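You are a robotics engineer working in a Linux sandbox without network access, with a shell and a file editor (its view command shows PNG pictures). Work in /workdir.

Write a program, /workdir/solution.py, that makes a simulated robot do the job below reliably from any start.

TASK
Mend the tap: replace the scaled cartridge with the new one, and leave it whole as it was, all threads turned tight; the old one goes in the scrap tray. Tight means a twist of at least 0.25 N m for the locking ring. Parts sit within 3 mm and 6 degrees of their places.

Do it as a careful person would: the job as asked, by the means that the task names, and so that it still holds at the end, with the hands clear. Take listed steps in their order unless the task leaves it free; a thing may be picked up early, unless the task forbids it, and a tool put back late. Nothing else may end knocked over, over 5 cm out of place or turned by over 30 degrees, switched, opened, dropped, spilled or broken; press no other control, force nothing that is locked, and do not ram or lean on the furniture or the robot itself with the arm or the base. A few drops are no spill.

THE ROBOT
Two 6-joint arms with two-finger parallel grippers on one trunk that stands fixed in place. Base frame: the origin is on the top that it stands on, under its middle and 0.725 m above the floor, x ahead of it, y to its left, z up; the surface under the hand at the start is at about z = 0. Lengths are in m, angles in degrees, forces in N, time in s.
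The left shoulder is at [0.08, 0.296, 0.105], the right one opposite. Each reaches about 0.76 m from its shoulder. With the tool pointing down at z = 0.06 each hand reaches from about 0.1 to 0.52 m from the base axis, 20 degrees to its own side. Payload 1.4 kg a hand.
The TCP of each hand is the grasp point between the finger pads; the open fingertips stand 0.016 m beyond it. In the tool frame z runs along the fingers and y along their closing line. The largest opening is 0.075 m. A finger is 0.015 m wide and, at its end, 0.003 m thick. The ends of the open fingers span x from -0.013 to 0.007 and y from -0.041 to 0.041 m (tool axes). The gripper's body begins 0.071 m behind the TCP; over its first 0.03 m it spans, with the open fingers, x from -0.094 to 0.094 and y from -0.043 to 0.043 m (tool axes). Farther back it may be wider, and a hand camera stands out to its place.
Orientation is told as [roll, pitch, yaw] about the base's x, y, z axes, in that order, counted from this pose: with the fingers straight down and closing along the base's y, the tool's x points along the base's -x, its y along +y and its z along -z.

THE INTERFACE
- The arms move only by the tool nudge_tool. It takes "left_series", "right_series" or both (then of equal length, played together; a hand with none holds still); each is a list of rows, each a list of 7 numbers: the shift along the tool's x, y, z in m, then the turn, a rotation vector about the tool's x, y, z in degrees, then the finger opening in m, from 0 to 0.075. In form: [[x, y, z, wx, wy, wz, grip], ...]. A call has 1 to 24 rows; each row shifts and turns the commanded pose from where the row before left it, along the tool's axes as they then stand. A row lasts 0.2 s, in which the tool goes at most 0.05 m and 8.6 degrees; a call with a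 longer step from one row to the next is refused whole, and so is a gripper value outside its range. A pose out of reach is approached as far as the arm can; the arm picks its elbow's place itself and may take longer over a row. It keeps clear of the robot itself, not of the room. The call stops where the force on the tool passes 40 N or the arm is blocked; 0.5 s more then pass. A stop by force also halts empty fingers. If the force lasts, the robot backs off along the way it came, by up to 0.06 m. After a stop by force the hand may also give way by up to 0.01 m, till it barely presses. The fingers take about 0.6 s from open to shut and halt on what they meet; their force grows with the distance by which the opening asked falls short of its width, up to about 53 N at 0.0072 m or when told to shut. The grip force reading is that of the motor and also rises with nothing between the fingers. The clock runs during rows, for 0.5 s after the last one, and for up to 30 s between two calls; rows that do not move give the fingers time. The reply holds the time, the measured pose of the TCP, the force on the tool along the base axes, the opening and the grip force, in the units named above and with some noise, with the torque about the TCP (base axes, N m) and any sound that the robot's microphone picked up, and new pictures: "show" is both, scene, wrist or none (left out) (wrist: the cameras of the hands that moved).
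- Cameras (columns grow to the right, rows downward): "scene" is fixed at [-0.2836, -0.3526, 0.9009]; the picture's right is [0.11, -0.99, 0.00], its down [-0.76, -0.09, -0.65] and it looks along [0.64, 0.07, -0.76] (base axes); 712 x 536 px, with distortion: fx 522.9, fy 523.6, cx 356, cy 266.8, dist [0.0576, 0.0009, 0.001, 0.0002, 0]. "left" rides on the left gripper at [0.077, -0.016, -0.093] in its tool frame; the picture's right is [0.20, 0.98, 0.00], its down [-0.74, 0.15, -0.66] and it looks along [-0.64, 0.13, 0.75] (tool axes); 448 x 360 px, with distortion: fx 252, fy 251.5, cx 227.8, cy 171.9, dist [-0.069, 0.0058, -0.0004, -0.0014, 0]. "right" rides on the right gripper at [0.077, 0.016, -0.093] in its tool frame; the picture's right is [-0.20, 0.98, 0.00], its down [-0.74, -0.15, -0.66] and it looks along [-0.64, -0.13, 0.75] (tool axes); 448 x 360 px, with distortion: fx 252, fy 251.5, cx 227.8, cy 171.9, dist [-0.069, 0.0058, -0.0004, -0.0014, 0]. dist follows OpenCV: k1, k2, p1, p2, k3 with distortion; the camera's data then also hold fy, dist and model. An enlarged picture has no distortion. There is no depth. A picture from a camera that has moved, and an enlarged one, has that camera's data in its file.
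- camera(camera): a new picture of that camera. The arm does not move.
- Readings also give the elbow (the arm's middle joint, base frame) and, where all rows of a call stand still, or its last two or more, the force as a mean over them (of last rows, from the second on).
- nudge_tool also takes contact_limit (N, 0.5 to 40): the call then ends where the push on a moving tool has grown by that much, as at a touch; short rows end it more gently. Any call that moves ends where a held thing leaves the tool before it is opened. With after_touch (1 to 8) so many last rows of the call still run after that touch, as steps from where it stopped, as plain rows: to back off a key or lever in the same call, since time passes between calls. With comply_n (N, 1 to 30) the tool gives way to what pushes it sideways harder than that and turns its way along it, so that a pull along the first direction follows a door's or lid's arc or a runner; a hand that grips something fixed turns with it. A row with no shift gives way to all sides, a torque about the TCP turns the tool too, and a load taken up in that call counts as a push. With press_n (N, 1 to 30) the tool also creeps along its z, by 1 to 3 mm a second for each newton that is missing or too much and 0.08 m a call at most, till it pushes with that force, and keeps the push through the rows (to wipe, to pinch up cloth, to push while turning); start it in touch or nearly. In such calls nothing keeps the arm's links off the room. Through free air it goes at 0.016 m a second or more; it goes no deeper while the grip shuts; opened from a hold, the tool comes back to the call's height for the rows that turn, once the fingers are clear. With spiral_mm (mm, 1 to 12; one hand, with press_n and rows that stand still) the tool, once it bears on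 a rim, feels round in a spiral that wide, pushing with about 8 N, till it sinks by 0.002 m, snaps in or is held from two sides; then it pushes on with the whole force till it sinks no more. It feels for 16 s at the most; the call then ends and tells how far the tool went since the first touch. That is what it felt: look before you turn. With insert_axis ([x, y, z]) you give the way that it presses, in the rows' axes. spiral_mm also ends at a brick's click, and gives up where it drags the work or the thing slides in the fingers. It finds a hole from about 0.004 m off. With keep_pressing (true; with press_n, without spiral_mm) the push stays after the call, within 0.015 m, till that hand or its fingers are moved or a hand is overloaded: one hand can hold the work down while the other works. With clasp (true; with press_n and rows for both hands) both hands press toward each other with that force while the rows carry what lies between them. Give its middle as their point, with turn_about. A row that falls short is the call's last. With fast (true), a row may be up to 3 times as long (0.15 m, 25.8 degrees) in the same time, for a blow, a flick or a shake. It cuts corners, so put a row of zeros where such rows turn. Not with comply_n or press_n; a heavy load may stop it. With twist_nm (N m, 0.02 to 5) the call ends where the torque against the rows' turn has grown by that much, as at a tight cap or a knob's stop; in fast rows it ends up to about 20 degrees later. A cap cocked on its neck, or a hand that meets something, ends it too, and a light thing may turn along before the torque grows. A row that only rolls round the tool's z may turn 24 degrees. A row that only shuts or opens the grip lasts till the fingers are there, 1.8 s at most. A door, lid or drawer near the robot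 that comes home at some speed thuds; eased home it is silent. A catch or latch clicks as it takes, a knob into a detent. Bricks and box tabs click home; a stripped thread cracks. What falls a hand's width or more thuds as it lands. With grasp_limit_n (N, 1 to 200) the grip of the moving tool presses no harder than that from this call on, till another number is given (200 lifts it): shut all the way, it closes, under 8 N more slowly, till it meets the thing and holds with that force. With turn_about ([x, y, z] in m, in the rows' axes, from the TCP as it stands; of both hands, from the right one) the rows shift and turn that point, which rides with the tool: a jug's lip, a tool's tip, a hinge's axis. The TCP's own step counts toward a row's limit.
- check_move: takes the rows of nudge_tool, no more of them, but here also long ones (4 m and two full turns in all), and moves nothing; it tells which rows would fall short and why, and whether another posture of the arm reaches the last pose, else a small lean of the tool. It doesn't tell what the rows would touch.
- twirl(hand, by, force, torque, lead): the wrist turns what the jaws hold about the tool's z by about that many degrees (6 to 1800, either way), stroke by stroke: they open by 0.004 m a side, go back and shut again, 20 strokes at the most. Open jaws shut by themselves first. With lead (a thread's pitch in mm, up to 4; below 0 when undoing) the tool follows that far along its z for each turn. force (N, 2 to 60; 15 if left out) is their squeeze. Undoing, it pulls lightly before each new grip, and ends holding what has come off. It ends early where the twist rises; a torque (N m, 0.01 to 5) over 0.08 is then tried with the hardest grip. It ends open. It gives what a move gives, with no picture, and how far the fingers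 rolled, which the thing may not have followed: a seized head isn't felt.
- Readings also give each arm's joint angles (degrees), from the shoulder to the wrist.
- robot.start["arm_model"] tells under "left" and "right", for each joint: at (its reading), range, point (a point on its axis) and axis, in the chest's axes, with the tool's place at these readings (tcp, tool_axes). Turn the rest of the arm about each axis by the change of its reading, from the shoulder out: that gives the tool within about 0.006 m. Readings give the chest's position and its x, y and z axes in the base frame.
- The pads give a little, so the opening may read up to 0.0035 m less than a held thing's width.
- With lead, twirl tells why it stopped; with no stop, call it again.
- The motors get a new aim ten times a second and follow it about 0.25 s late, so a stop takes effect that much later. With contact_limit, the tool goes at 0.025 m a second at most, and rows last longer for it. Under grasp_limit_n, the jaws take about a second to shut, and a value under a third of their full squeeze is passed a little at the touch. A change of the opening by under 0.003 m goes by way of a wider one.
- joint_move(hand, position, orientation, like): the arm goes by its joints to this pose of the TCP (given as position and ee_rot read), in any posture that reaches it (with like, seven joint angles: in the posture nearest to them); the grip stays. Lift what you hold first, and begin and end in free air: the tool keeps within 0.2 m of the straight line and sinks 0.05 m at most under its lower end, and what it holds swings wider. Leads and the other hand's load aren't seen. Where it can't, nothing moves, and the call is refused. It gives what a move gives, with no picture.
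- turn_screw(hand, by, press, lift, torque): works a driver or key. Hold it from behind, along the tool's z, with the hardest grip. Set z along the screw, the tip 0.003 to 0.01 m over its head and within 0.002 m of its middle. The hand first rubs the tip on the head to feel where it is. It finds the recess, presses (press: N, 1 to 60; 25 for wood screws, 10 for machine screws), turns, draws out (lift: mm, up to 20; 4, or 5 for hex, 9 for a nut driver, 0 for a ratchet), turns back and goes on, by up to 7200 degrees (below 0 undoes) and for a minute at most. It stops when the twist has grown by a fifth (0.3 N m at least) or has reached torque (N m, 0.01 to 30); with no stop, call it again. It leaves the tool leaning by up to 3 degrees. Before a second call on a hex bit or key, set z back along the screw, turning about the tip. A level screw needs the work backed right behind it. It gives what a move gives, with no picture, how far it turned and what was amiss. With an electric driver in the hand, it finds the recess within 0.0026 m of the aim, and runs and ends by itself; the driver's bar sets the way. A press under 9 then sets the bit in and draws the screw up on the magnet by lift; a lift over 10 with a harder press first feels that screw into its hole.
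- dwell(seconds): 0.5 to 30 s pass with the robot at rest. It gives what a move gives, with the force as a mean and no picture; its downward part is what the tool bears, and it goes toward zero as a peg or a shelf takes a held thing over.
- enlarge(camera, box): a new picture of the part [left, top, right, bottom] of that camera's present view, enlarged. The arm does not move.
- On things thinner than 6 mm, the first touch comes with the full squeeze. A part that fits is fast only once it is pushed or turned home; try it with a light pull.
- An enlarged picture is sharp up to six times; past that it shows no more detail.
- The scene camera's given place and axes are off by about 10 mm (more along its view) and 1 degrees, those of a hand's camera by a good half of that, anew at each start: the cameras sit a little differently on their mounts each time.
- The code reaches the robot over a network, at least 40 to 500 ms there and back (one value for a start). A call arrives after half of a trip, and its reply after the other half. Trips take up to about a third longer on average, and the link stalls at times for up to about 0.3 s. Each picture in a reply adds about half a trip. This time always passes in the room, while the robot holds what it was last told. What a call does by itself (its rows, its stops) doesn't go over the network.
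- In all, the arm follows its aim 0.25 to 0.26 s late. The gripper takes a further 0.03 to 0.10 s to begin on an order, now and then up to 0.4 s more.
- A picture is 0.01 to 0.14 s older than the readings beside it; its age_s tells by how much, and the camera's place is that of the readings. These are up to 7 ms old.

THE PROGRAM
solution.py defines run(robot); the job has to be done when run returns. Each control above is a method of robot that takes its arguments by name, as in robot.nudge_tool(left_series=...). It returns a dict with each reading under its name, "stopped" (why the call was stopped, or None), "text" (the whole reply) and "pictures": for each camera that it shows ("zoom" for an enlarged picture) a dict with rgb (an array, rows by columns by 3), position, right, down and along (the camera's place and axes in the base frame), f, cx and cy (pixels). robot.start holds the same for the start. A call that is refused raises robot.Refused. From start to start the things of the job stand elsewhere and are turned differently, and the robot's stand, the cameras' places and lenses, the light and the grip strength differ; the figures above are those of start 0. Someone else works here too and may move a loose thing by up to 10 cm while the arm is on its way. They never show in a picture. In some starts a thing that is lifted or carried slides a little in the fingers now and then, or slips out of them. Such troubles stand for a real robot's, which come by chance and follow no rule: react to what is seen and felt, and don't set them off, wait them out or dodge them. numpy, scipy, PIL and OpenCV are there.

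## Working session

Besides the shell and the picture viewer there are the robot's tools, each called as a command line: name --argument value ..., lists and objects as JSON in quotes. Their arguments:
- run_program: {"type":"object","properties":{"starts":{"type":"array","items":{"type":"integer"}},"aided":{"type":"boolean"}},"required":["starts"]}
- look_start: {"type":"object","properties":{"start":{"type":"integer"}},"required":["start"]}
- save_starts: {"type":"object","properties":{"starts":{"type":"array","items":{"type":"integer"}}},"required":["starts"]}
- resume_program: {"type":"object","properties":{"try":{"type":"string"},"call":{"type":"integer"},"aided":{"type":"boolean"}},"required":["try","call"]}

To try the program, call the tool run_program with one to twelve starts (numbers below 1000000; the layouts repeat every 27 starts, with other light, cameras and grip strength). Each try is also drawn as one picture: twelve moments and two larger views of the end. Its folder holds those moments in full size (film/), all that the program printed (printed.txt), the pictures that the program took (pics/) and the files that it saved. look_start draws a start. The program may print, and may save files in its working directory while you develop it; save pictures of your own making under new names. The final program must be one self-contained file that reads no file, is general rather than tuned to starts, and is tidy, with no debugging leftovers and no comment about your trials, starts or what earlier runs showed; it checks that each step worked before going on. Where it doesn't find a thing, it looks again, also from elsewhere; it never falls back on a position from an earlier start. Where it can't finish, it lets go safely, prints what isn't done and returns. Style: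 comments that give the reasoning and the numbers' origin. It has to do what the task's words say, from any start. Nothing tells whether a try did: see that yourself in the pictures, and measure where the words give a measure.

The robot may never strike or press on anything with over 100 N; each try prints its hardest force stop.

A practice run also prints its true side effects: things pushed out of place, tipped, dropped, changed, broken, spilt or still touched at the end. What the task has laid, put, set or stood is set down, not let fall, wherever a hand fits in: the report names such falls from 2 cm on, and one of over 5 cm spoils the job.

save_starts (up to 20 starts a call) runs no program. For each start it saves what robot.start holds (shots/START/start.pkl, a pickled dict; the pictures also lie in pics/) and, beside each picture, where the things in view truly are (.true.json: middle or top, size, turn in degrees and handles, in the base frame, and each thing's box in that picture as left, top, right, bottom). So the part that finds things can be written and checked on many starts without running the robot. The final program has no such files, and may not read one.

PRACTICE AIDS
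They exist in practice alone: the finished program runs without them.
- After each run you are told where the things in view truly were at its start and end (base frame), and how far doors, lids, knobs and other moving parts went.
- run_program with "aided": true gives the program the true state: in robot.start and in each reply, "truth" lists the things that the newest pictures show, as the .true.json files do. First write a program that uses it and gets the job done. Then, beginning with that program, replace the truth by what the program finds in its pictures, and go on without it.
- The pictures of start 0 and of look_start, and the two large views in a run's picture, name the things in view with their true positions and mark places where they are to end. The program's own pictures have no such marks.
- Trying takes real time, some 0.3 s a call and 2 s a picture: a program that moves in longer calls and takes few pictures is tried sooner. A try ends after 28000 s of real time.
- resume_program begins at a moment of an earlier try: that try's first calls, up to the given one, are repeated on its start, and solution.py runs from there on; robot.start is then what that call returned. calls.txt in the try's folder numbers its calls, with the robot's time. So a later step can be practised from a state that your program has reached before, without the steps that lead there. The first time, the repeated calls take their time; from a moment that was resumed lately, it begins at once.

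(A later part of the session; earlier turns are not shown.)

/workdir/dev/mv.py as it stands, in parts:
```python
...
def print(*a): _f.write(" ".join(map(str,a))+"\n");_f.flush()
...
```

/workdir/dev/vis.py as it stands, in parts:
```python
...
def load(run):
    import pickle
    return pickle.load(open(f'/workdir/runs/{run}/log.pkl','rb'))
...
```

View /workdir/pics/a.png

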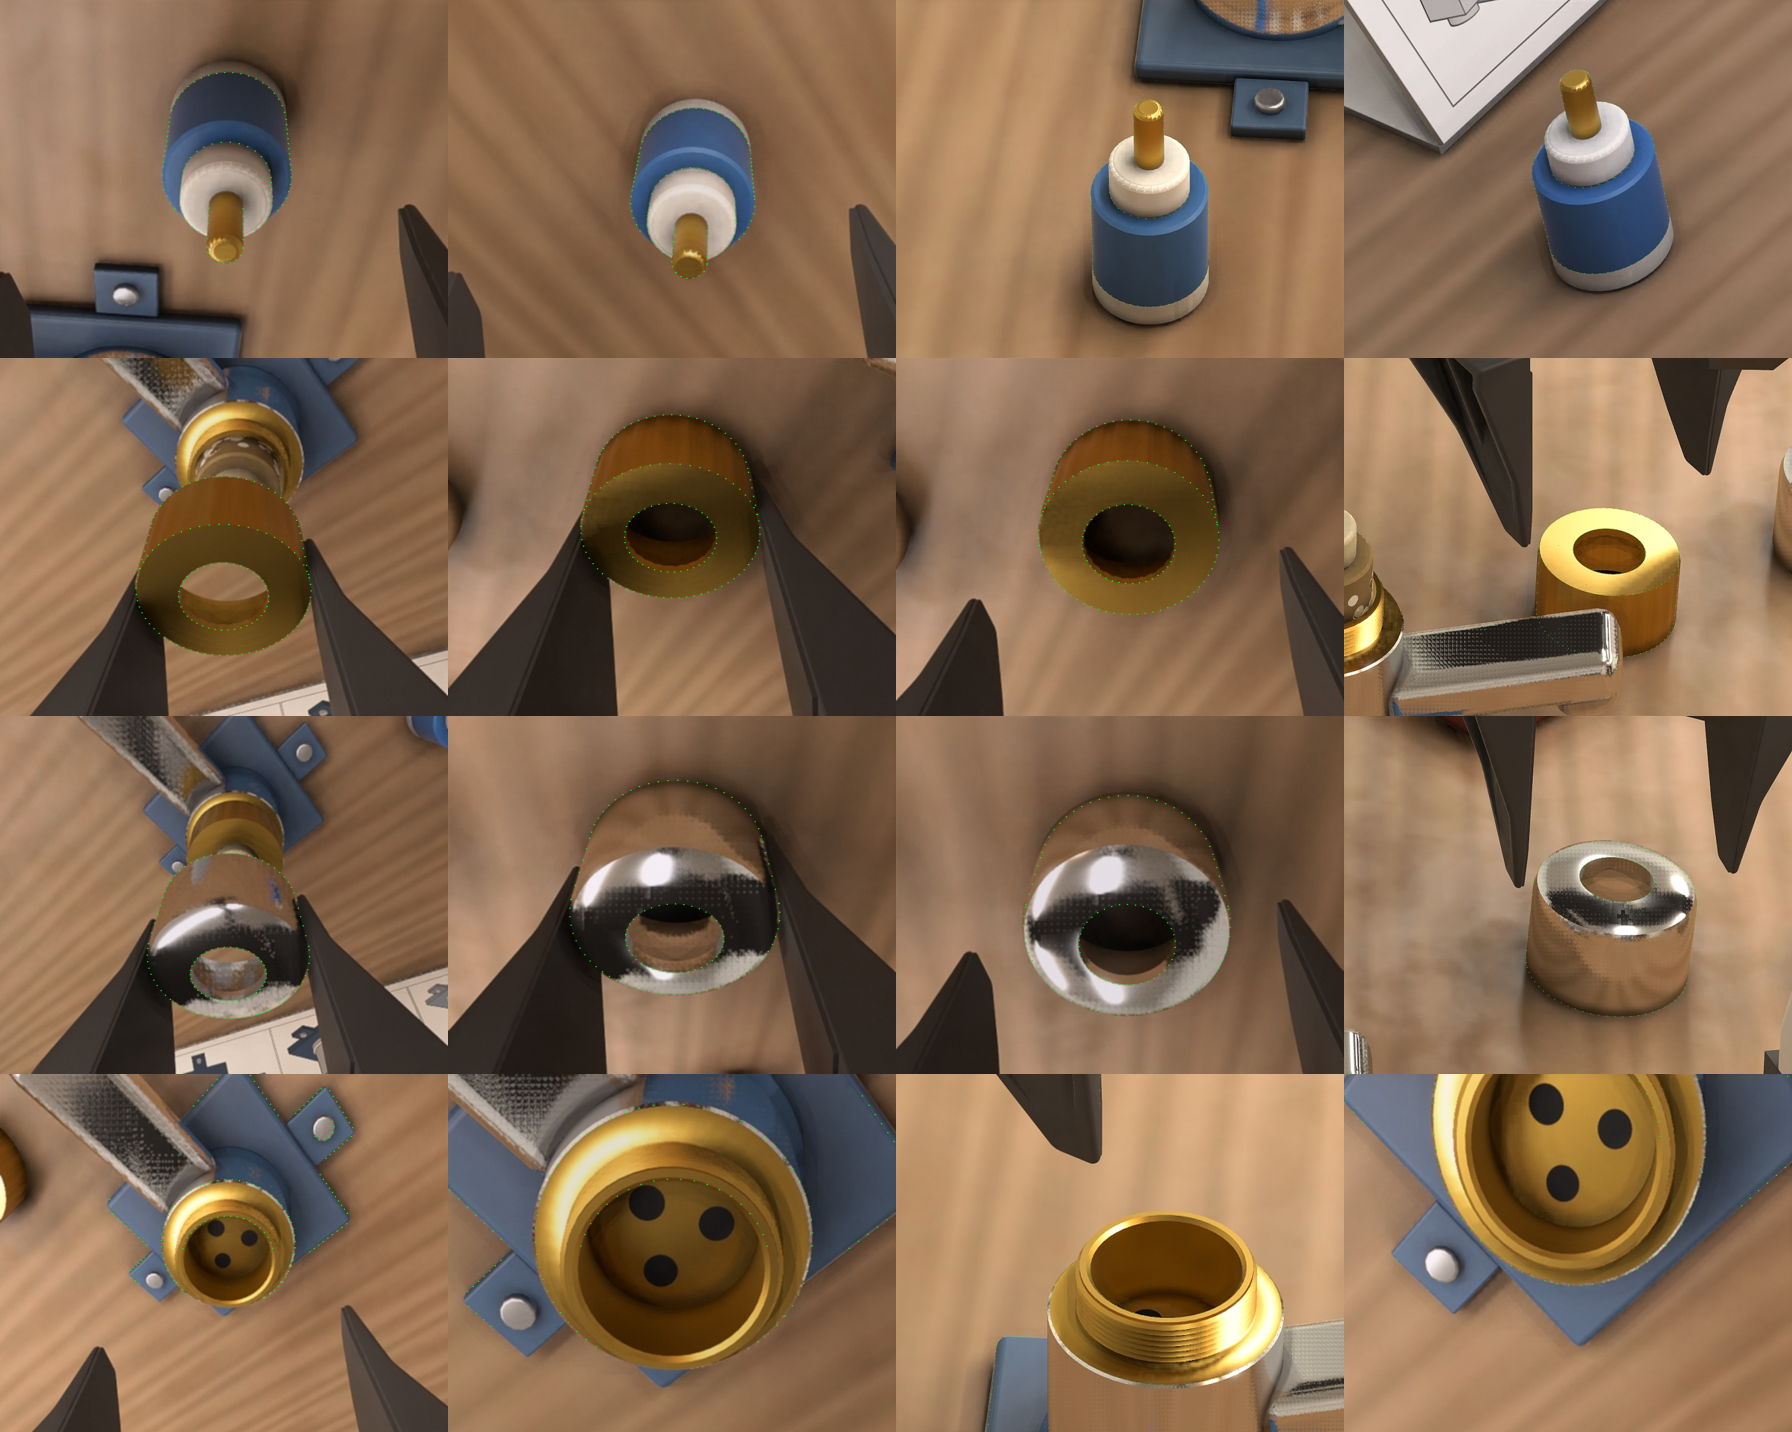

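```bash
cd /workdir; ls; ls dev runs; cat dev/kin.py dev/mv.py
```

```text
dev
pics
runs
shots
solution.py
start0
dev:
e1.py
e2.py
e3.py
e4.py
e5.py
e6.py
ex.py
finger.pkl
kin.py
mont.py
mv.py
sl.sh
state9.pkl
t1.py
t2.py
t3.py
t4.py
t5.py
t6.py
t7.py
t8.py
vis.py

runs:
003_start9
004_start0
005_start12
005_start25
005_start6
005_start9
006_start9
007_start9
008_start9
009_start9
import numpy as np
from scipy.spatial.transform import Rotation as Rot
R0=np.diag([-1.,1.,-1.])
def rot(v): return Rot.from_rotvec(v).as_matrix()
def rz(d): return rot([0,0,np.radians(d)])
def R_of(e): return Rot.from_euler('xyz',e,degrees=True).as_matrix()@R0
def e_of(R): return Rot.from_matrix(R@R0).as_euler('xyz',degrees=True)
class Kin:
    def __init__(s,start,hand):
        m=start['arm_model'][hand]; k=[0,1,3,4,5,6]
        c=np.array(start['chest position'])
        s.at=np.array(m['at'])[k]; s.rng=np.array(m['range'])[k]
        s.pt=np.array(m['point'])[k]+c; s.ax=np.array(m['axis'])[k]; s.ax/=np.linalg.norm(s.ax,axis=1)[:,None]
        s.tcp=np.array(m['tcp'])+c; s.R=Rot.from_matrix(np.array(m['tool_axes']).T).as_matrix()
    def fk(s,q):
        R=np.eye(3);t=np.zeros(3);P=[];A=[]
        for i in range(6):
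            P.append(R@s.pt[i]+t);A.append(R@s.ax[i])
            Q=rot(s.ax[i]*np.radians(q[i]-s.at[i]))
            t=t+R@(s.pt[i]-Q@s.pt[i]);R=R@Q
        return R@s.tcp+t,R@s.R,np.array(P),np.array(A)
    def ik(s,p,R,q0=None):
        q=np.array(s.at if q0 is None else q0,float)
        for _ in range(100):
            a,B,P,A=s.fk(q)
            e=np.r_[p-a,0.2*Rot.from_matrix(R@B.T).as_rotvec()]
            if np.linalg.norm(e)<1e-5: break
            J=np.vstack([np.cross(A,a-P).T,0.2*A.T])
            d=np.degrees(np.linalg.solve(J.T@J+1e-5*np.eye(6),J.T@e))
            q=np.clip(q+d*min(1,15/np.abs(d).max()),s.rng[:,0],s.rng[:,1])
        return q,np.linalg.norm(e)
import pickle
_f=open("log.txt","w")
def print(*a): _f.write(" ".join(map(str,a))+"\n");_f.flush()
LOG=[]
class Arm:
    def __init__(s,robot,hand):
        s.robot=robot;s.h=hand;s.r=robot.start;s.grip=min(0.075,s.r[hand+'_opening'])
        s.cp,s.cR=s.pose()
    def pose(s):
        return np.array(s.r[s.h+'_position']),R_of(s.r[s.h+'_ee_rot'])
    def note(s,tag):
        r=s.r;h=s.h
        p,R=s.pose()
        print(f"{tag:10s} t={r['time']:.1f} p={p*1000} e={r[h+'_ee_rot']} cmd-p={(s.cp-p)*1000} cR={np.degrees(Rot.from_matrix(s.cR@R.T).as_rotvec())} F={r[h+'_wrist_force']} T={r[h+'_ft_torque']} o={r[h+'_opening']} g={r[h+'_grasp_force']} st={r['stopped']}")
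        extra=[l for l in r['text'].split('\n') if not l.startswith(("left_","right_","time","chest","right joints","left joints"))]
        if extra: print('    ',extra)
    def call(s,name,**k):
        s.r=getattr(s.robot,name)(**k); LOG.append((name,k,s.r)); return s.r
    def rows(s,p,R,step=0.02,turn=8.):
        rv=Rot.from_matrix(s.cR.T@R).as_rotvec()
        n=int(max(1,np.ceil(np.linalg.norm(p-s.cp)/step),np.ceil(np.degrees(np.linalg.norm(rv))/turn)))
        out=[];d=(p-s.cp)/n;C=s.cR
        for i in range(n):
            out.append([*map(float,C.T@d),*map(float,np.degrees(rv/n)),s.grip]);C=C@rot(rv/n)
        s.cp,s.cR=np.array(p,float),R
        return out
    def cmd(s,p,R=None,step=0.02,turn=8.,tag='cmd',still=0,**k):
        rows=s.rows(np.array(p,float),s.cR if R is None else R,step,turn)+[[0,0,0,0,0,0,s.grip]]*still
        for i in range(0,len(rows),24):
            s.call('nudge_tool',**{s.h+'_series':rows[i:i+24]},**k)
        s.note(tag)
    def goto(s,p,R,n=4,tol=0.0005,**k):
        for i in range(n):
            a,B=s.pose()
            if np.linalg.norm(p-a)<tol and np.linalg.norm(Rot.from_matrix(R@B.T).as_rotvec())<0.005: break
            s.cmd(s.cp+p-a,R@B.T@s.cR,tag='goto%d'%i,**k)
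    def fingers(s,g,**k):
        s.grip=g; s.cmd(s.cp,tag='fingers',**k)
    def look(s,box=None,cam=None):
        cam=cam or s.h
        r=s.robot.camera(camera=cam) if box is None else s.robot.enlarge(camera=cam,box=box)
        LOG.append(('look',dict(cam=cam,box=box,joints=s.r[s.h+'_joint angles'],p=s.r[s.h+'_position'],e=s.r[s.h+'_ee_rot']),r))
        return r
def truth(r):
    for t in r.get('truth',[]) if isinstance(r.get('truth',[]),list) else r['truth']['things']:
        if t['name'] not in('leaflet','scrap tray'): print('   TRUE',{k:v for k,v in t.items() if k!='box'})
def proj(pic,X):
    d=np.array(X)-pic['position']
    z=d@pic['along'];return np.array([pic['cx']+pic['f']*(d@pic['right'])/z,pic['cy']+pic['f']*(d@pic['down'])/z])
def boxat(pic,X,half):
    u=proj(pic,X);h=half*pic['f']/((np.array(X)-pic['position'])@pic['along'])
    H,W=pic['rgb'].shape[:2]
    return [int(max(0,u[0]-h*W/H)),int(max(0,u[1]-h)),int(min(W,u[0]+h*W/H)),int(min(H,u[1]+h))]
def save(): pickle.dump(LOG,open('log.pkl','wb'))
np.set_printoptions(precision=1,suppress=True,linewidth=250)
```

```bash
cd /workdir; cat dev/vis.py
```

```text
import cv2
from scipy import ndimage
def frame(R=np.eye(3),p=(0,0,0)):
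    T=np.eye(4);T[:3,:3]=R;T[:3,3]=p;return T
def inv(T): return frame(T[:3,:3].T,-T[:3,:3].T@T[:3,3])
def apply(T,X): return np.asarray(X)@T[:3,:3].T+T[:3,3]
def unit(v): return v/np.linalg.norm(v,axis=-1,keepdims=True)
class View:
    def __init__(s,pic,fix=np.eye(4)):
        s.rgb=pic['rgb'].astype(np.float32)
        s.h,s.w=s.rgb.shape[:2]
        s.f=np.array([pic['f'],pic.get('fy',pic['f'])]);s.c=np.array([pic['cx'],pic['cy']])
        s.dist=np.array(pic.get('dist',np.zeros(5)),float)
        A=Rot.from_matrix(np.array([pic['right'],pic['down'],pic['along']]).T).as_matrix()
        s.T=frame(A,pic['position'])@fix
    def pixels(s,X):
        C=apply(inv(s.T),X);x,y=np.moveaxis(C[...,:2]/np.maximum(C[...,2:],1e-3),-1,0)
        k1,k2,p1,p2,k3=s.dist;r=np.minimum(x*x+y*y,4);k=1+r*(k1+r*(k2+r*k3))
        return np.stack([x*k+2*p1*x*y+p2*(r+2*x*x),y*k+p1*(r+2*y*y)+2*p2*x*y],-1)*s.f+s.c
    def rays(s,uv):
        K=np.array([[s.f[0],0,s.c[0]],[0,s.f[1],s.c[1]],[0,0,1]])
        n=cv2.undistortPoints(np.asarray(uv,float).reshape(-1,1,2),K,s.dist).reshape(-1,2)
        return (np.c_[n,np.ones(len(n))]@s.T[:3,:3].T).reshape(np.shape(uv)[:-1]+(3,))
    def inside(s,uv,m=0): return (uv[...,0]>=m)&(uv[...,1]>=m)&(uv[...,0]<=s.w-1-m)&(uv[...,1]<=s.h-1-m)
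def sample(img,uv):
    return cv2.remap(img,uv[...,0].astype(np.float32),uv[...,1].astype(np.float32),cv2.INTER_LINEAR,borderMode=cv2.BORDER_REPLICATE)
def search(img,uv,n,reach,signed=True):
    """offset along n of the strongest rise of img"""
    R=int(np.ceil(reach))+4;t=np.arange(-R,R+1.);tan=n[:,::-1]*[1,-1]
    prof=sum(sample(img,uv[:,None]+t[None,:,None]*n[:,None]+k*tan[:,None]) for k in(-1.5,0,1.5))/3
    g=ndimage.gaussian_filter1d(prof,1.0,axis=1,order=1)
    if g.ndim==3: g=np.linalg.norm(g,axis=2)
    elif not signed: g=np.abs(g)
    w=g*np.exp(-0.5*(t/(1.2*reach))**2)*(np.abs(t)<=reach)
    peak=np.zeros(g.shape,bool);peak[:,1:-1]=(g[:,1:-1]>=g[:,:-2])&(g[:,1:-1]>=g[:,2:])
    i=np.clip(np.argmax(w*peak,1),1,len(t)-2);k=np.arange(len(uv))
    a,b,c=g[k,i-1],g[k,i],g[k,i+1]
    return t[i]+np.clip(0.5*(a-c)/np.minimum(a-2*b+c,-1e-6),-1,1),np.maximum((w*peak)[k,i],0)
def normals(view,X,N):
    """image normals from outline points X and outward directions N square to the edge; D is the edge's direction"""
def img_normal(view,X,D,O):
    uv=view.pixels(X);d=unit(view.pixels(X+1e-4*D)-uv);n=d[:,::-1]*[1,-1]
    o=view.pixels(X+1e-4*O)-uv
    return uv,n*np.sign((n*o).sum(1))[:,None]
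def load(run):
    import pickle
    return pickle.load(open(f'/workdir/runs/{run}/log.pkl','rb'))
MM=1e-3
UP=np.array([0.,0.,1.])
FINGER=MM*np.array([[-26.2,.4,-10.5],[-5.1,-.1,13.4],[5.6,.2,14.2],[6.5,2.6,13.9],[6.6,7.5,-13.5],[6.7,19.9,-43.6]])
class Edges:
    """points X on edges, their directions D, outward directions O, visible mask, and which feature"""
    def __init__(s,X,D,O,kind,on=None,w=1.):
        n=len(X);s.X=X;s.D=np.broadcast_to(D,(n,3));s.O=np.broadcast_to(O,(n,3));s.kind=kind;s.on=np.ones(n,bool) if on is None else on;s.w=w
def straight(a,b,z0,z1,bevel,eye,kind,n):
    """outline of a side (from a to b, anticlockwise) of a bevelled slab"""
    a,b=np.array([*a,0.]),np.array([*b,0.]);d=unit(b-a);out=np.cross(d,UP)
    X=a+(b-a)*((np.arange(n)+1)/(n+1))[:,None]-bevel*out
    m=unit(np.cross(X[0]+UP*z1-eye,d));m*=np.sign(m@out)
    return Edges(X+UP*(z1-bevel if m[2]>0 else z0+bevel)+bevel*m,d,m,kind)
def rim(r,z,eye,kind,n=48,side=None,bevel=0.,at=(0,0),top=True):
    a=np.arange(n)*2*np.pi/n;out=np.c_[np.cos(a),np.sin(a),0*a];D=np.cross(UP,out)
    X=out*(r-bevel)+[*at,z-bevel if top else z+bevel]
    m=unit(np.cross(X-eye,D));m*=np.sign((m*out).sum(1))[:,None]
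    far=((X-eye)*out).sum(1)>0
    return Edges(X+bevel*m,D,m,kind,None if side is None else far==(side=='far'))
def flanks(r,z0,z1,eye,kind,n=8):
    a=np.arctan2(eye[1],eye[0])+np.arccos(min(1,r/np.hypot(*eye[:2])))*np.repeat([-1,1],n)
    out=np.c_[np.cos(a),np.sin(a),0*a]
    return Edges(out*r+UP*np.tile(np.linspace(z0,z1,n),2)[:,None],UP,out,kind,np.full(2*n,np.hypot(*eye[:2])>r))
def behind_cyl(X,eye,r,z0,z1):
    d=eye-X;dz=np.where(np.abs(d[:,2])<1e-9,1e-9,d[:,2])
    s=np.sort(np.c_[(z0-X[:,2])/dz,(z1-X[:,2])/dz],1);lo,hi=np.maximum(s[:,0],0),np.minimum(s[:,1],1)
    t=np.clip(-(X[:,:2]*d[:,:2]).sum(1)/np.maximum((d[:,:2]**2).sum(1),1e-12),lo,hi)
    return (lo<hi)&(np.linalg.norm(X[:,:2]+t[:,None]*d[:,:2],axis=1)<r)
def behind_box(X,eye,lo,hi):
    d=eye-X;d=np.where(np.abs(d)<1e-9,1e-9,d);a,b=(np.array(lo)-X)/d,(np.array(hi)-X)/d
    return np.maximum(np.minimum(a,b).max(1),0)<np.minimum(np.maximum(a,b).min(1),1)
def feature(view,kind):
    c=view.__dict__.setdefault('cache',{})
    if kind not in c:
        R,G,B=np.moveaxis(view.rgb,-1,0);L=view.rgb.mean(2)
        c[kind]={'blue':lambda:R-B,'red':lambda:(G+B)/2-R,'dark':lambda:L,'bright':lambda:-L,'any':lambda:view.rgb/1.7,'notblue':lambda:B-R}[kind]()
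    return c[kind]
def measure(view,T,edges,reach):
    """reach in m; returns X,target,normal,weight"""
    out=[]
    for e in edges:
        X=apply(T,e.X);uv,n=img_normal(view,X,e.D@T[:3,:3].T,e.O@T[:3,:3].T)
        px=max(1.5,reach*view.f[0]/np.linalg.norm(X.mean(0)-view.T[:3,3]))
        off,st=search(feature(view,e.kind),uv,n,min(px,60))
        w=e.w*e.on*view.inside(uv,3)*np.clip((st-1.5)/3,0,1)
        if hasattr(view,'hidden'): w=w*(sample(view.hidden,uv[None])[0]<0.5)
        out.append((e.X,uv+n*off[:,None],n,w,np.full(len(w),px)))
    return [np.concatenate(x) for x in zip(*out)]
def moved(T,x): return T@frame(rot(x[3:]),x[:3])
def fit(views,model,T0,sigma,reaches,Tprior=None):
    T=T0;Tp=T0 if Tprior is None else Tprior;sigma=np.array(sigma,float)
    for reach in reaches:
        M=[measure(v,T,model(apply(inv(T),v.T[:3,3])),reach) for v in views]
        w0=np.concatenate([m[3] for m in M]);px=np.concatenate([m[4] for m in M])
        def res(T): return np.concatenate([((v.pixels(apply(T,m[0]))-m[1])*m[2]).sum(1) for v,m in zip(views,M)])
        for k in range(6):
            e=res(T);J=np.array([(res(moved(T,1e-5*d))-e)/1e-5 for d in np.eye(6)]).T
            sc=np.maximum(0.5,px*(0.6 if k<2 else 0.25));w=w0/(1+(e/sc)**2)**2/sc**2/4
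            E=inv(Tp)@T;x=np.r_[E[:3,3],Rot.from_matrix(E[:3,:3]).as_rotvec()]
            H=J.T@(w[:,None]*J)+np.diag(sigma**-2)
            T=moved(T,-np.linalg.solve(H,J.T@(w*e)+x/sigma**2))
    e=res(T);good=(np.abs(e)<1.0)&(w0>0)
    return T,dict(n=int(good.sum()),of=int((w0>0).sum()),med=float(np.median(np.abs(e[w0>0]))) if (w0>0).any() else 9,sd=np.sqrt(np.diag(np.linalg.inv(H))))
def finger_model(opening):
    def model(eye):
        out=[]
        for s in(-1,1):
            V=(FINGER+[0,opening/2,0])*[1,s,1]
            for k,n in enumerate([14,5,2,10,10]):
                t=((np.arange(n)+1)/(n+1))[:,None];X=V[k]*(1-t)+V[k+1]*t;D=unit(V[k+1]-V[k])
                out.append(Edges(X,D,-s*np.cross(X-eye,D),'dark'))
        return out
    return model
def draw(view,T,model,scale=2,im=None,col=(0,255,0)):
    if im is None: im=cv2.resize(view.rgb.astype(np.uint8),None,fx=scale,fy=scale,interpolation=cv2.INTER_CUBIC)[...,::-1].copy()
    for e in model(apply(inv(T),view.T[:3,3])):
        for u in view.pixels(apply(T,e.X[e.on])):
            if view.inside(u): cv2.circle(im,tuple(np.round(((u+.5)*scale-.5)*16).astype(int)),12,col,-1,cv2.LINE_AA,4)
    return im
G=dict(a=45.,t=6.,b=1.3,tw=12.15,tx=67.45,tt=3.8,bx=57.3,bz=6.8,br=4.5,dx=5.,dy=62.6,dz=115.3,dr=3.,hr=21.2,hz=114.4,hb=1.9,R=28.5)
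def plate_model(eye,G=G,height=116):
    g={k:v*MM for k,v in G.items()};a,tw,tx=g['a'],g['tw'],g['tx'];out=[]
    for s in(1,-1):
        for p,q,n in(((a,-a),(a,-tw-.002),10),((a,tw+.002),(a,a),10),((a,a),(-a,a),30)):
            out.append(straight(s*np.array(p),s*np.array(q),0,g['t'],g['b'],eye,'blue',n))
        for p,q,n in(((a+.004,-tw),(tx,-tw),7),((tx,-tw),(tx,tw),8),((tx,tw),(a+.004,tw),7)):
            out.append(straight(s*np.array(p),s*np.array(q),0,g['tt'],g['b'],eye,'blue',n))
        out.append(rim(g['br'],g['bz'],eye,'bright',12,'far',at=(s*g['bx'],0)))
    for e in out:
        e.on&=~behind_cyl(e.X,eye,.032,0,min(height,88)*MM)&~behind_box(e.X,eye,(-.019,-.103,.018),(.019,0,.054))
        e.on&=~behind_box(e.X,eye,(-.043,-.043,0),(.043,.043,.006))
        if height>88: e.on&=~behind_cyl(e.X,eye,.024,.088,.117)&~behind_box(e.X,eye,(-.014,-.081,.104),(.014,0,.117))
    return out
def handle_model(eye,G=G):
    g={k:v*MM for k,v in G.items()}
    out=[rim(g['dr'],g['dz'],eye,k,16,at=(s*g['dx'],-g['dy'])) for s,k in((1,'blue'),(-1,'red'))]
    e=rim(g['hr'],g['hz'],eye,'any',48,'far',g['hb']);e.on&=~((e.X[:,1]<0)&(np.abs(e.X[:,0])<.014));out.append(e)
    return out
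def whole_model(eye,G=G): return plate_model(eye,G)+handle_model(eye,G)
def coarse(view,T,model,span):
    """best picture shift of the whole model, as a turn about the eye"""
    eye=view.T[:3,3];score=0;px=int(span*view.f[0]/np.linalg.norm(T[:3,3]-eye));st=max(1,px//20)
    sh=np.stack(np.meshgrid(*[np.arange(-px,px+1,st)]*2),-1).reshape(-1,2);k=max(2,1.5*st)
    sm={}
    for e in model(apply(inv(T),eye)):
        if not e.on.any() or e.kind=='any': continue
        uv,n=img_normal(view,apply(T,e.X[e.on]),e.D[e.on]@T[:3,:3].T,e.O[e.on]@T[:3,:3].T)
        if e.kind not in sm: sm[e.kind]=cv2.GaussianBlur(feature(view,e.kind),(0,0),k/2)
        P=uv[None]+sh[:,None];d=sample(sm[e.kind],P+k*n)-sample(sm[e.kind],P-k*n)
        score=score+(np.clip(d,-40,60)*view.inside(P)).sum(1)
    c=view.pixels(T[:3,3]);a,b=unit(view.rays(np.array([c,c+sh[np.argmax(score)]])))
    Q=rot(np.cross(a,b));return frame(Q,eye-Q@eye)@T
H=dict(cr=17.5,cb=6.,cz=36.,cc=1.,nr=12.,nz=46.,nb=1.5,sr=4.5,sz=66.,sb=1.,rr=25.,rz=25.3,rh=13.,rl=21.5,mr=28.5,mz=36.,mb=1.5,mh=13.,mi=35.,
 br=27.5,bz=52.,tr=21.,tz=62.,ti=18.3,fz=42.,px=6.,py=4.,pq=7.,pr=3.5,hr=21.2,hz=25.,hb=1.9,hq=22.,dx=5.,dy=62.6,dz=25.9,dr=3.,lw=11.,ly=78.,lz=25.,lb=2.)
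def hide(edges,eye,cyls):
    for e in edges:
        for r,z0,z1 in cyls: e.on&=~behind_cyl(e.X,eye,r,z0,z1)
    return edges
def cart_model(eye,H=H,new=True):
    g={k:v*MM for k,v in H.items()};b,nb=('blue','notblue') if new else('any','any')
    neck=[rim(g['nr'],g['nz'],eye,'bright',32,'far',g['nb']),flanks(g['nr'],g['cz']+.002,g['nz']-.002,eye,'bright',3),rim(g['nr'],g['cz'],eye,nb,32,'near')]
    stem=[flanks(g['sr'],g['nz']+.002,g['sz']-.002,eye,'any',6),rim(g['sr'],g['sz'],eye,'any',16,'far',g['sb'])]
    body=[rim(g['cr'],g['cb'] if new else 0,eye,b,48,'near'),flanks(g['cr'],g['cb']+.002,g['cz']-.002,eye,b,10),rim(g['cr'],g['cz'],eye,b,48,'far',g['cc'])]
    return hide(hide(body,eye,[(.013,.036,.047)])+neck,eye,[(.0055,.046,.067)])+stem
def ring_model(eye,H=H):
    g={k:v*MM for k,v in H.items()}
    return [rim(g['rr'],g['rz'],eye,'any',64),rim(g['rh'],g['rz'],eye,'any',40),rim(g['rr'],0,eye,'any',64,'near'),flanks(g['rr'],.002,.023,eye,'any',6)]
def dome_model(eye,H=H):
    g={k:v*MM for k,v in H.items()}
    return [rim(g['mr'],g['mi'],eye,'any',64,'far',g['mb']),rim(g['mh'],g['mz'],eye,'any',40),rim(g['mr'],0,eye,'any',64,'near'),flanks(g['mr'],.002,.031,eye,'any',6)]
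def bore_model(eye,H=H):
    g={k:v*MM for k,v in H.items()}
    out=hide([rim(g['br'],g['bz'],eye,'any',64)],eye,[(.022,.052,.063)])+[rim(g['ti'],g['tz'],eye,'any',48,'near')]
    return out
def lever_model(eye,H=H):
    g={k:v*MM for k,v in H.items()}
    out=[rim(g['dr'],g['dz'],eye,k,16,at=(s*g['dx'],-g['dy'])) for s,k in((1,'blue'),(-1,'red'))]
    e=rim(g['hr'],g['hz'],eye,'any',48,'far',g['hb']);e.on&=~((e.X[:,1]<0)&(np.abs(e.X[:,0])<.014));out.append(e)
    return out
def finger_mask(view,tool,opening):
    m=np.zeros((view.h,view.w),np.uint8)
    for s in(-1,1):
        V=np.vstack([FINGER,[[.007,.035,-.07],[-.04,0,-.045]]])
        uv=view.pixels(apply(tool,(V+[0,opening/2,0])*[1,s,1]))
        cv2.fillPoly(m,[uv.round().astype(np.int32)],1)
    k=int(0.0012*view.f[0]/0.13)*2+3
    return cv2.dilate(m,np.ones((k,k),np.uint8)).astype(np.float32)
```

```bash
cd /workdir; cat dev/ex.py dev/e5.py dev/e6.py
```

```text
class Ex(Arm):
    def setup(s):
        st=s.robot.start
        s.pic0=st['pictures'][s.h]
        s.m0=inv(frame(R_of(st[s.h+'_ee_rot']),st[s.h+'_position']))@View(s.pic0).T
        v=View(s.look([100,90,348,290])['pictures']['zoom']);v.T=s.m0
        m=finger_model(s.grip);T=coarse(v,np.eye(4),m,0.012)
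        T,q=fit([v],m,T,[.006,.004,.006,.01,.01,.01],[.004,.003,.002,.001,.0006],np.eye(4))
        print('mount',T[:3,3]*1000,Rot.from_matrix(T[:3,:3]).as_rotvec(degrees=True),q)
        s.m=inv(T)@s.m0;s.fix=inv(s.m0)@s.m
        s.sc=st['pictures']['scene']
    def tool(s): p,R=s.pose();return frame(R,p)
    def zoom(s,X,half,tag=''):
        v=View(s.pic0);v.T=s.tool()@s.m;v.dist=v.dist*0
        u=v.pixels(np.array(X));h=half*v.f[0]/apply(inv(v.T),X)[2];h=min(h,178);w=h*448/358
        u=np.clip(u,[w,h],[448-w,360-h])
        r=s.look([int(u[0]-w),int(u[1]-h),int(u[0]+w),int(u[1]+h)]);LOG[-1][1].update(tag=tag,fix=s.fix,m=s.m,o=s.r[s.h+'_opening'],tap=getattr(s,'T',None));truth(r)
        return View(r['pictures']['zoom'],s.fix)
    def scene(s,X,half,tag=''):
        r=s.look(boxat(s.sc,X,half),cam='scene');LOG[-1][1].update(tag=tag);truth(r)
    def tap(s,model,span=0.008):
        v=s.zoom(apply(s.T,[0,0,0.03]),0.08,'tap');T=coarse(v,s.T,model,span)
        s.T,q=fit([v],model,T,[.01]*3+[.05 if span>0.01 else 0.015]*3,[.006,.004,.002,.001,.001])
        print('tap',s.T[:3,3]*1000,Rot.from_matrix(s.T[:3,:3]).as_euler('xyz',degrees=True),q['n'],q['of'],q['med'])
    def to(s,T,**k): s.goto(T[:3,3],T[:3,:3],**k)
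    def over(s,z,yaw,dx=0.,**k):
        R=rz(yaw)@R0;s.to(s.T@frame(R,UP*z+dx*R[:,0]),**k)
    def shift(s,d,**k): s.cmd(s.cp+d,**k)
    def park(s,ang,z,r=0.27,high=0.15):
        base=np.array([0.06,-0.3 if s.h=='right' else 0.3,0]);p,R=s.pose()
        a0=np.degrees(np.arctan2(*(p-base)[1::-1]));P=base+rz(ang)@[r,0,0]
        s.goto(P+UP*high,rz(ang-a0)@R,n=1)
        s.goto(P+UP*(z+0.02),rz(ang-a0)@R,n=1)
        s.shift(-UP*0.035,step=0.003,contact_limit=5,tag='down')
        s.cp,s.cR=s.pose()
        s.zoom(s.pose()[0],0.05,'down')
        s.fingers(0.075);s.shift(UP*0.04,tag='clear');s.zoom(P+UP*0.02,0.05,'parked');s.scene(P+UP*0.02,0.06,'parked')
        s.goto(P+UP*high,s.pose()[1],n=1);s.zoom(P+UP*0.02,0.05,'parked_high')
    def resume(s):
        s.__dict__.update(pickle.load(open('/workdir/dev/state9.pkl','rb')));s.fix=inv(s.m0)@s.m
        s.T=frame(Rot.from_euler('xyz',[1.1,3.8,-45.4],degrees=True).as_matrix(),[.3313,-.2268,.0007])
def run(robot):
  try:
    P=np.array([0.336,-0.23,0])
    a=Ex(robot,'right');a.resume();a.grip=0.07
    a.T=frame(Rot.from_euler('xyz',[.8,3.2,-45.1],degrees=True).as_matrix(),[.3325,-.2227,.0015])
    plate=lambda eye: plate_model(eye,G,88)
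    a.fingers(0.07)
    def roll(d,lift=0,**k):
        a.cmd(a.cp+lift*UP,a.cR@rz(-d),tag='roll',**k)
    roll(-90)
    z=0.076
    for i in range(8):
        a.tap(plate);a.over(z,-30,n=2,tol=0.001)
        a.fingers(0,grasp_limit_n=50)
        if i==0:
            for j in range(4): roll(5)
            roll(70)
        else: roll(90)
        roll(90);a.tap(plate)
        z0=a.pose()[0][2]
        a.shift(UP*0.008,step=0.003,tag='pull',still=2)
        if a.pose()[0][2]-z0>0.004: break
        a.shift(-UP*0.008,tag='back')
        a.fingers(0.07);roll(-180,turn=23);z+=0.001
    a.scene(P+UP*0.08,0.05,'ring loose')
    a.shift(a.T[:3,2]*0.045,step=0.005,tag='lift');roll(-90)
    a.zoom(a.pose()[0]-UP*0.03,0.06,'held');a.scene(P+UP*0.09,0.05,'ring off')
    a.park(-12,0.02)
    a.over(0.13,60,0.02,n=2);a.tap(plate,0.02);a.zoom(apply(a.T,[0,0,0.08]),0.04,'cart');a.scene(P+UP*0.08,0.04,'cart')
  finally: save()
def run(robot):
  try:
    P=np.array([0.336,-0.23,0])
    a=Ex(robot,'right');a.resume();a.grip=0.075
    a.T=frame(Rot.from_euler('xyz',[1.,3.3,-45.1],degrees=True).as_matrix(),[.332,-.221,.0014])
    plate=lambda eye: plate_model(eye,G,88)
    a.over(0.115,60,n=2);a.tap(plate)
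    a.over(0.081,60);a.fingers(0,grasp_limit_n=30);a.zoom(apply(a.T,[0,0,0.08]),0.05,'cart')
    for i in range(4): a.shift(a.T[:3,2]*0.005,step=0.002,tag='pull')
    a.shift(a.T[:3,2]*0.035,step=0.004,tag='lift')
    a.zoom(a.pose()[0]-UP*0.03,0.06,'held');a.scene(P+UP*0.09,0.05,'cart off')
    a.park(-40,0.04,r=0.39,high=0.11)
    a.over(0.13,60,0.0,n=2);a.tap(plate,0.02);a.zoom(apply(a.T,[0,0,0.055]),0.035,'bore');a.scene(P+UP*0.06,0.04,'bore')
    a.over(0.13,60,-0.05,n=2);a.zoom(apply(a.T,[0,0,0.055]),0.035,'bore')
    C=np.array([0.267,-0.116,0])
    for y in (42,-30,110):
        R=rz(y)@R0;a.goto(C+UP*0.11+R[:,0]*0.02,R,n=1);a.zoom(C+UP*0.03,0.05,'new')
  finally: save()
```

```bash
cd /workdir; ls shots/0 shots/0/pics; cat shots/0/pics/*scene*.true.json | head -80; ls runs/009_start9 runs/009_start9/pics; python3 - <<'E'
import pickle
s=pickle.load(open('shots/0/start.pkl','rb'))
print(s.keys()); print(s['text'][:2500])
print({k:(v if k!='rgb' else v.shape) for k,v in s['pictures']['scene'].items()})
E
```

```text
shots/0:
pics
start.pkl

shots/0/pics:
000_left.json
000_left.png
000_left.true.json
000_right.json
000_right.png
000_right.true.json
000_scene.json
000_scene.png
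000_scene.true.json
{"time_s": 0.0, "things": [{"name": "new cartridge", "centre": [0.151, 0.062, 0.033], "size": [0.035, 0.035, 0.066], "yaw": -75.0, "tilt": 0, "foot_top_z": [0.0, 0.066], "box": [147, 371, 172, 398]}, {"name": "cover dome", "centre": [0.301, -0.124, 0.07], "size": [0.057, 0.057, 0.036], "yaw": -45.0, "tilt": 0, "foot_top_z": [0.052, 0.088], "box": [257, 299, 287, 330]}, {"name": "tap handle", "centre": [0.281, -0.144, 0.103], "size": [0.044, 0.1, 0.026], "yaw": -45.0, "tilt": 0, "foot_top_z": [0.089, 0.116], "box": [258, 290, 297, 330]}, {"name": "scrap tray", "top": [0.433, -0.524, 0.004], "size": [0.124, 0.104], "yaw": -76.0}, {"name": "scrap tray", "centre": [0.433, -0.524, 0.011], "size": [0.13, 0.11, 0.022], "yaw": -76.0, "tilt": 0, "foot_top_z": [0.0, 0.022], "box": [436, 271, 507, 321]}, {"name": "leaflet", "centre": [0.557, 0.132, 0.133], "size": [0.42, 0.193, 0.265], "yaw": -34.0, "tilt": 0, "foot_top_z": [0.0, 0.265], "box": [57, 88, 284, 308]}]}runs/009_start9:
calls.txt
film
film.png
log.pkl
log.txt
pics
printed.txt
solution.py

runs/009_start9/pics:
221_zoom.json
221_zoom.png
228_zoom.json
228_zoom.png
234_zoom.json
234_zoom.png
235_zoom.json
235_zoom.png
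240_zoom.json
240_zoom.png
243_zoom.json
243_zoom.png
244_zoom.json
244_zoom.png
246_zoom.json
246_zoom.png
250_zoom.json
250_zoom.png
251_zoom.json
251_zoom.png
252_zoom.json
252_zoom.png
255_zoom.json
255_zoom.png
257_zoom.json
257_zoom.png
259_zoom.json
259_zoom.png
261_zoom.json
261_zoom.png
dict_keys(['stopped', 'text', 'time', 'left_position', 'left_ee_rot', 'left_wrist_force', 'left_ft_torque', 'left_opening', 'left_grasp_force', 'left_joint angles', 'left_elbow', 'right_position', 'right_ee_rot', 'right_wrist_force', 'right_ft_torque', 'right_opening', 'right_grasp_force', 'right_joint angles', 'right_elbow', 'chest position', 'chest axes', 'pictures', 'arm_model'])
time: 0.0
left_position: [0.2948, 0.2441, 0.1472]
left_ee_rot: [0.0, 1.4, -0.1]
left_wrist_force: [-0.5, 1.1, 0.5]
left_ft_torque: [-0.01, 0.01, -0.01]
left_opening: 0.0749
left_grasp_force: 0.1
left_joint angles: [11.2, 4.1, 0.0, 95.6, 81.7, 89.7, 11.2]
left_elbow: [0.0969, 0.2898, 0.369]
right_position: [0.3978, -0.2964, 0.122]
right_ee_rot: [0.3, 1.1, 0.1]
right_wrist_force: [0.1, -1.0, -0.2]
right_ft_torque: [-0.01, -0.04, -0.02]
right_opening: 0.0749
right_grasp_force: 0.0
right_joint angles: [0.4, 25.8, 0.0, 73.7, 81.6, 89.7, 0.3]
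right_elbow: [0.1917, -0.3007, 0.3429]
chest position: [0.0, 0.0001, 0.105]
chest axes: [[1.0, 0.0, 0.0], [0.0, 1.0, 0.0], [0.0, 0.0, 1.0]]
{'position': array([-0.2836, -0.3526,  0.9009]), 'right': array([ 0.1147, -0.9934,  0.    ]), 'down': array([-0.7582, -0.0876, -0.6461]), 'along': array([ 0.6419,  0.0741, -0.7632]), 'f': 522.9, 'cx': 356.0, 'cy': 266.8, 'fy': 523.6, 'dist': array([0.0576, 0.0009, 0.001 , 0.0002, 0.    ]), 'model': 'radial', 'age_s': 0.089, 'rgb': (536, 712, 3)}
```

```bash
cd /workdir; cat dev/mont.py; python3 dev/mont.py /tmp/m1.png 3 440 $(for i in 0 1 2 3 4 5 6 7 8; do ls shots/$i/pics/*scene.png; done); python3 dev/mont.py /tmp/m2.png 3 440 $(for i in 9 10 11 12 13 14 15 16 17; do ls shots/$i/pics/*scene.png; done); python3 dev/mont.py /tmp/m3.png 3 440 $(for i in 18 19 20 21 22 23 24 25 26; do ls shots/$i/pics/*scene.png; done)
```

```text
import cv2,sys,numpy as np,glob
# usage: mont.py out cols height files...
out,cols,H=sys.argv[1],int(sys.argv[2]),int(sys.argv[3])
ims=[]
for f in sys.argv[4:]:
    im=cv2.imread(f); W=int(H*1.25)
    s=min(H/im.shape[0],W/im.shape[1]); im=cv2.resize(im,None,fx=s,fy=s,interpolation=cv2.INTER_AREA if s<1 else cv2.INTER_CUBIC)
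    c=np.zeros((H,W,3),np.uint8);c[:im.shape[0],:im.shape[1]]=im[:H,:W]
    cv2.putText(c,'/'.join(f.split('/')[-3:]).replace('/pics','')[:-4],(3,12),0,0.4,(0,255,255),1);ims.append(c)
while len(ims)%cols: ims.append(np.zeros_like(ims[0]))
cv2.imwrite(out,np.vstack([np.hstack(ims[i:i+cols]) for i in range(0,len(ims),cols)]))
```

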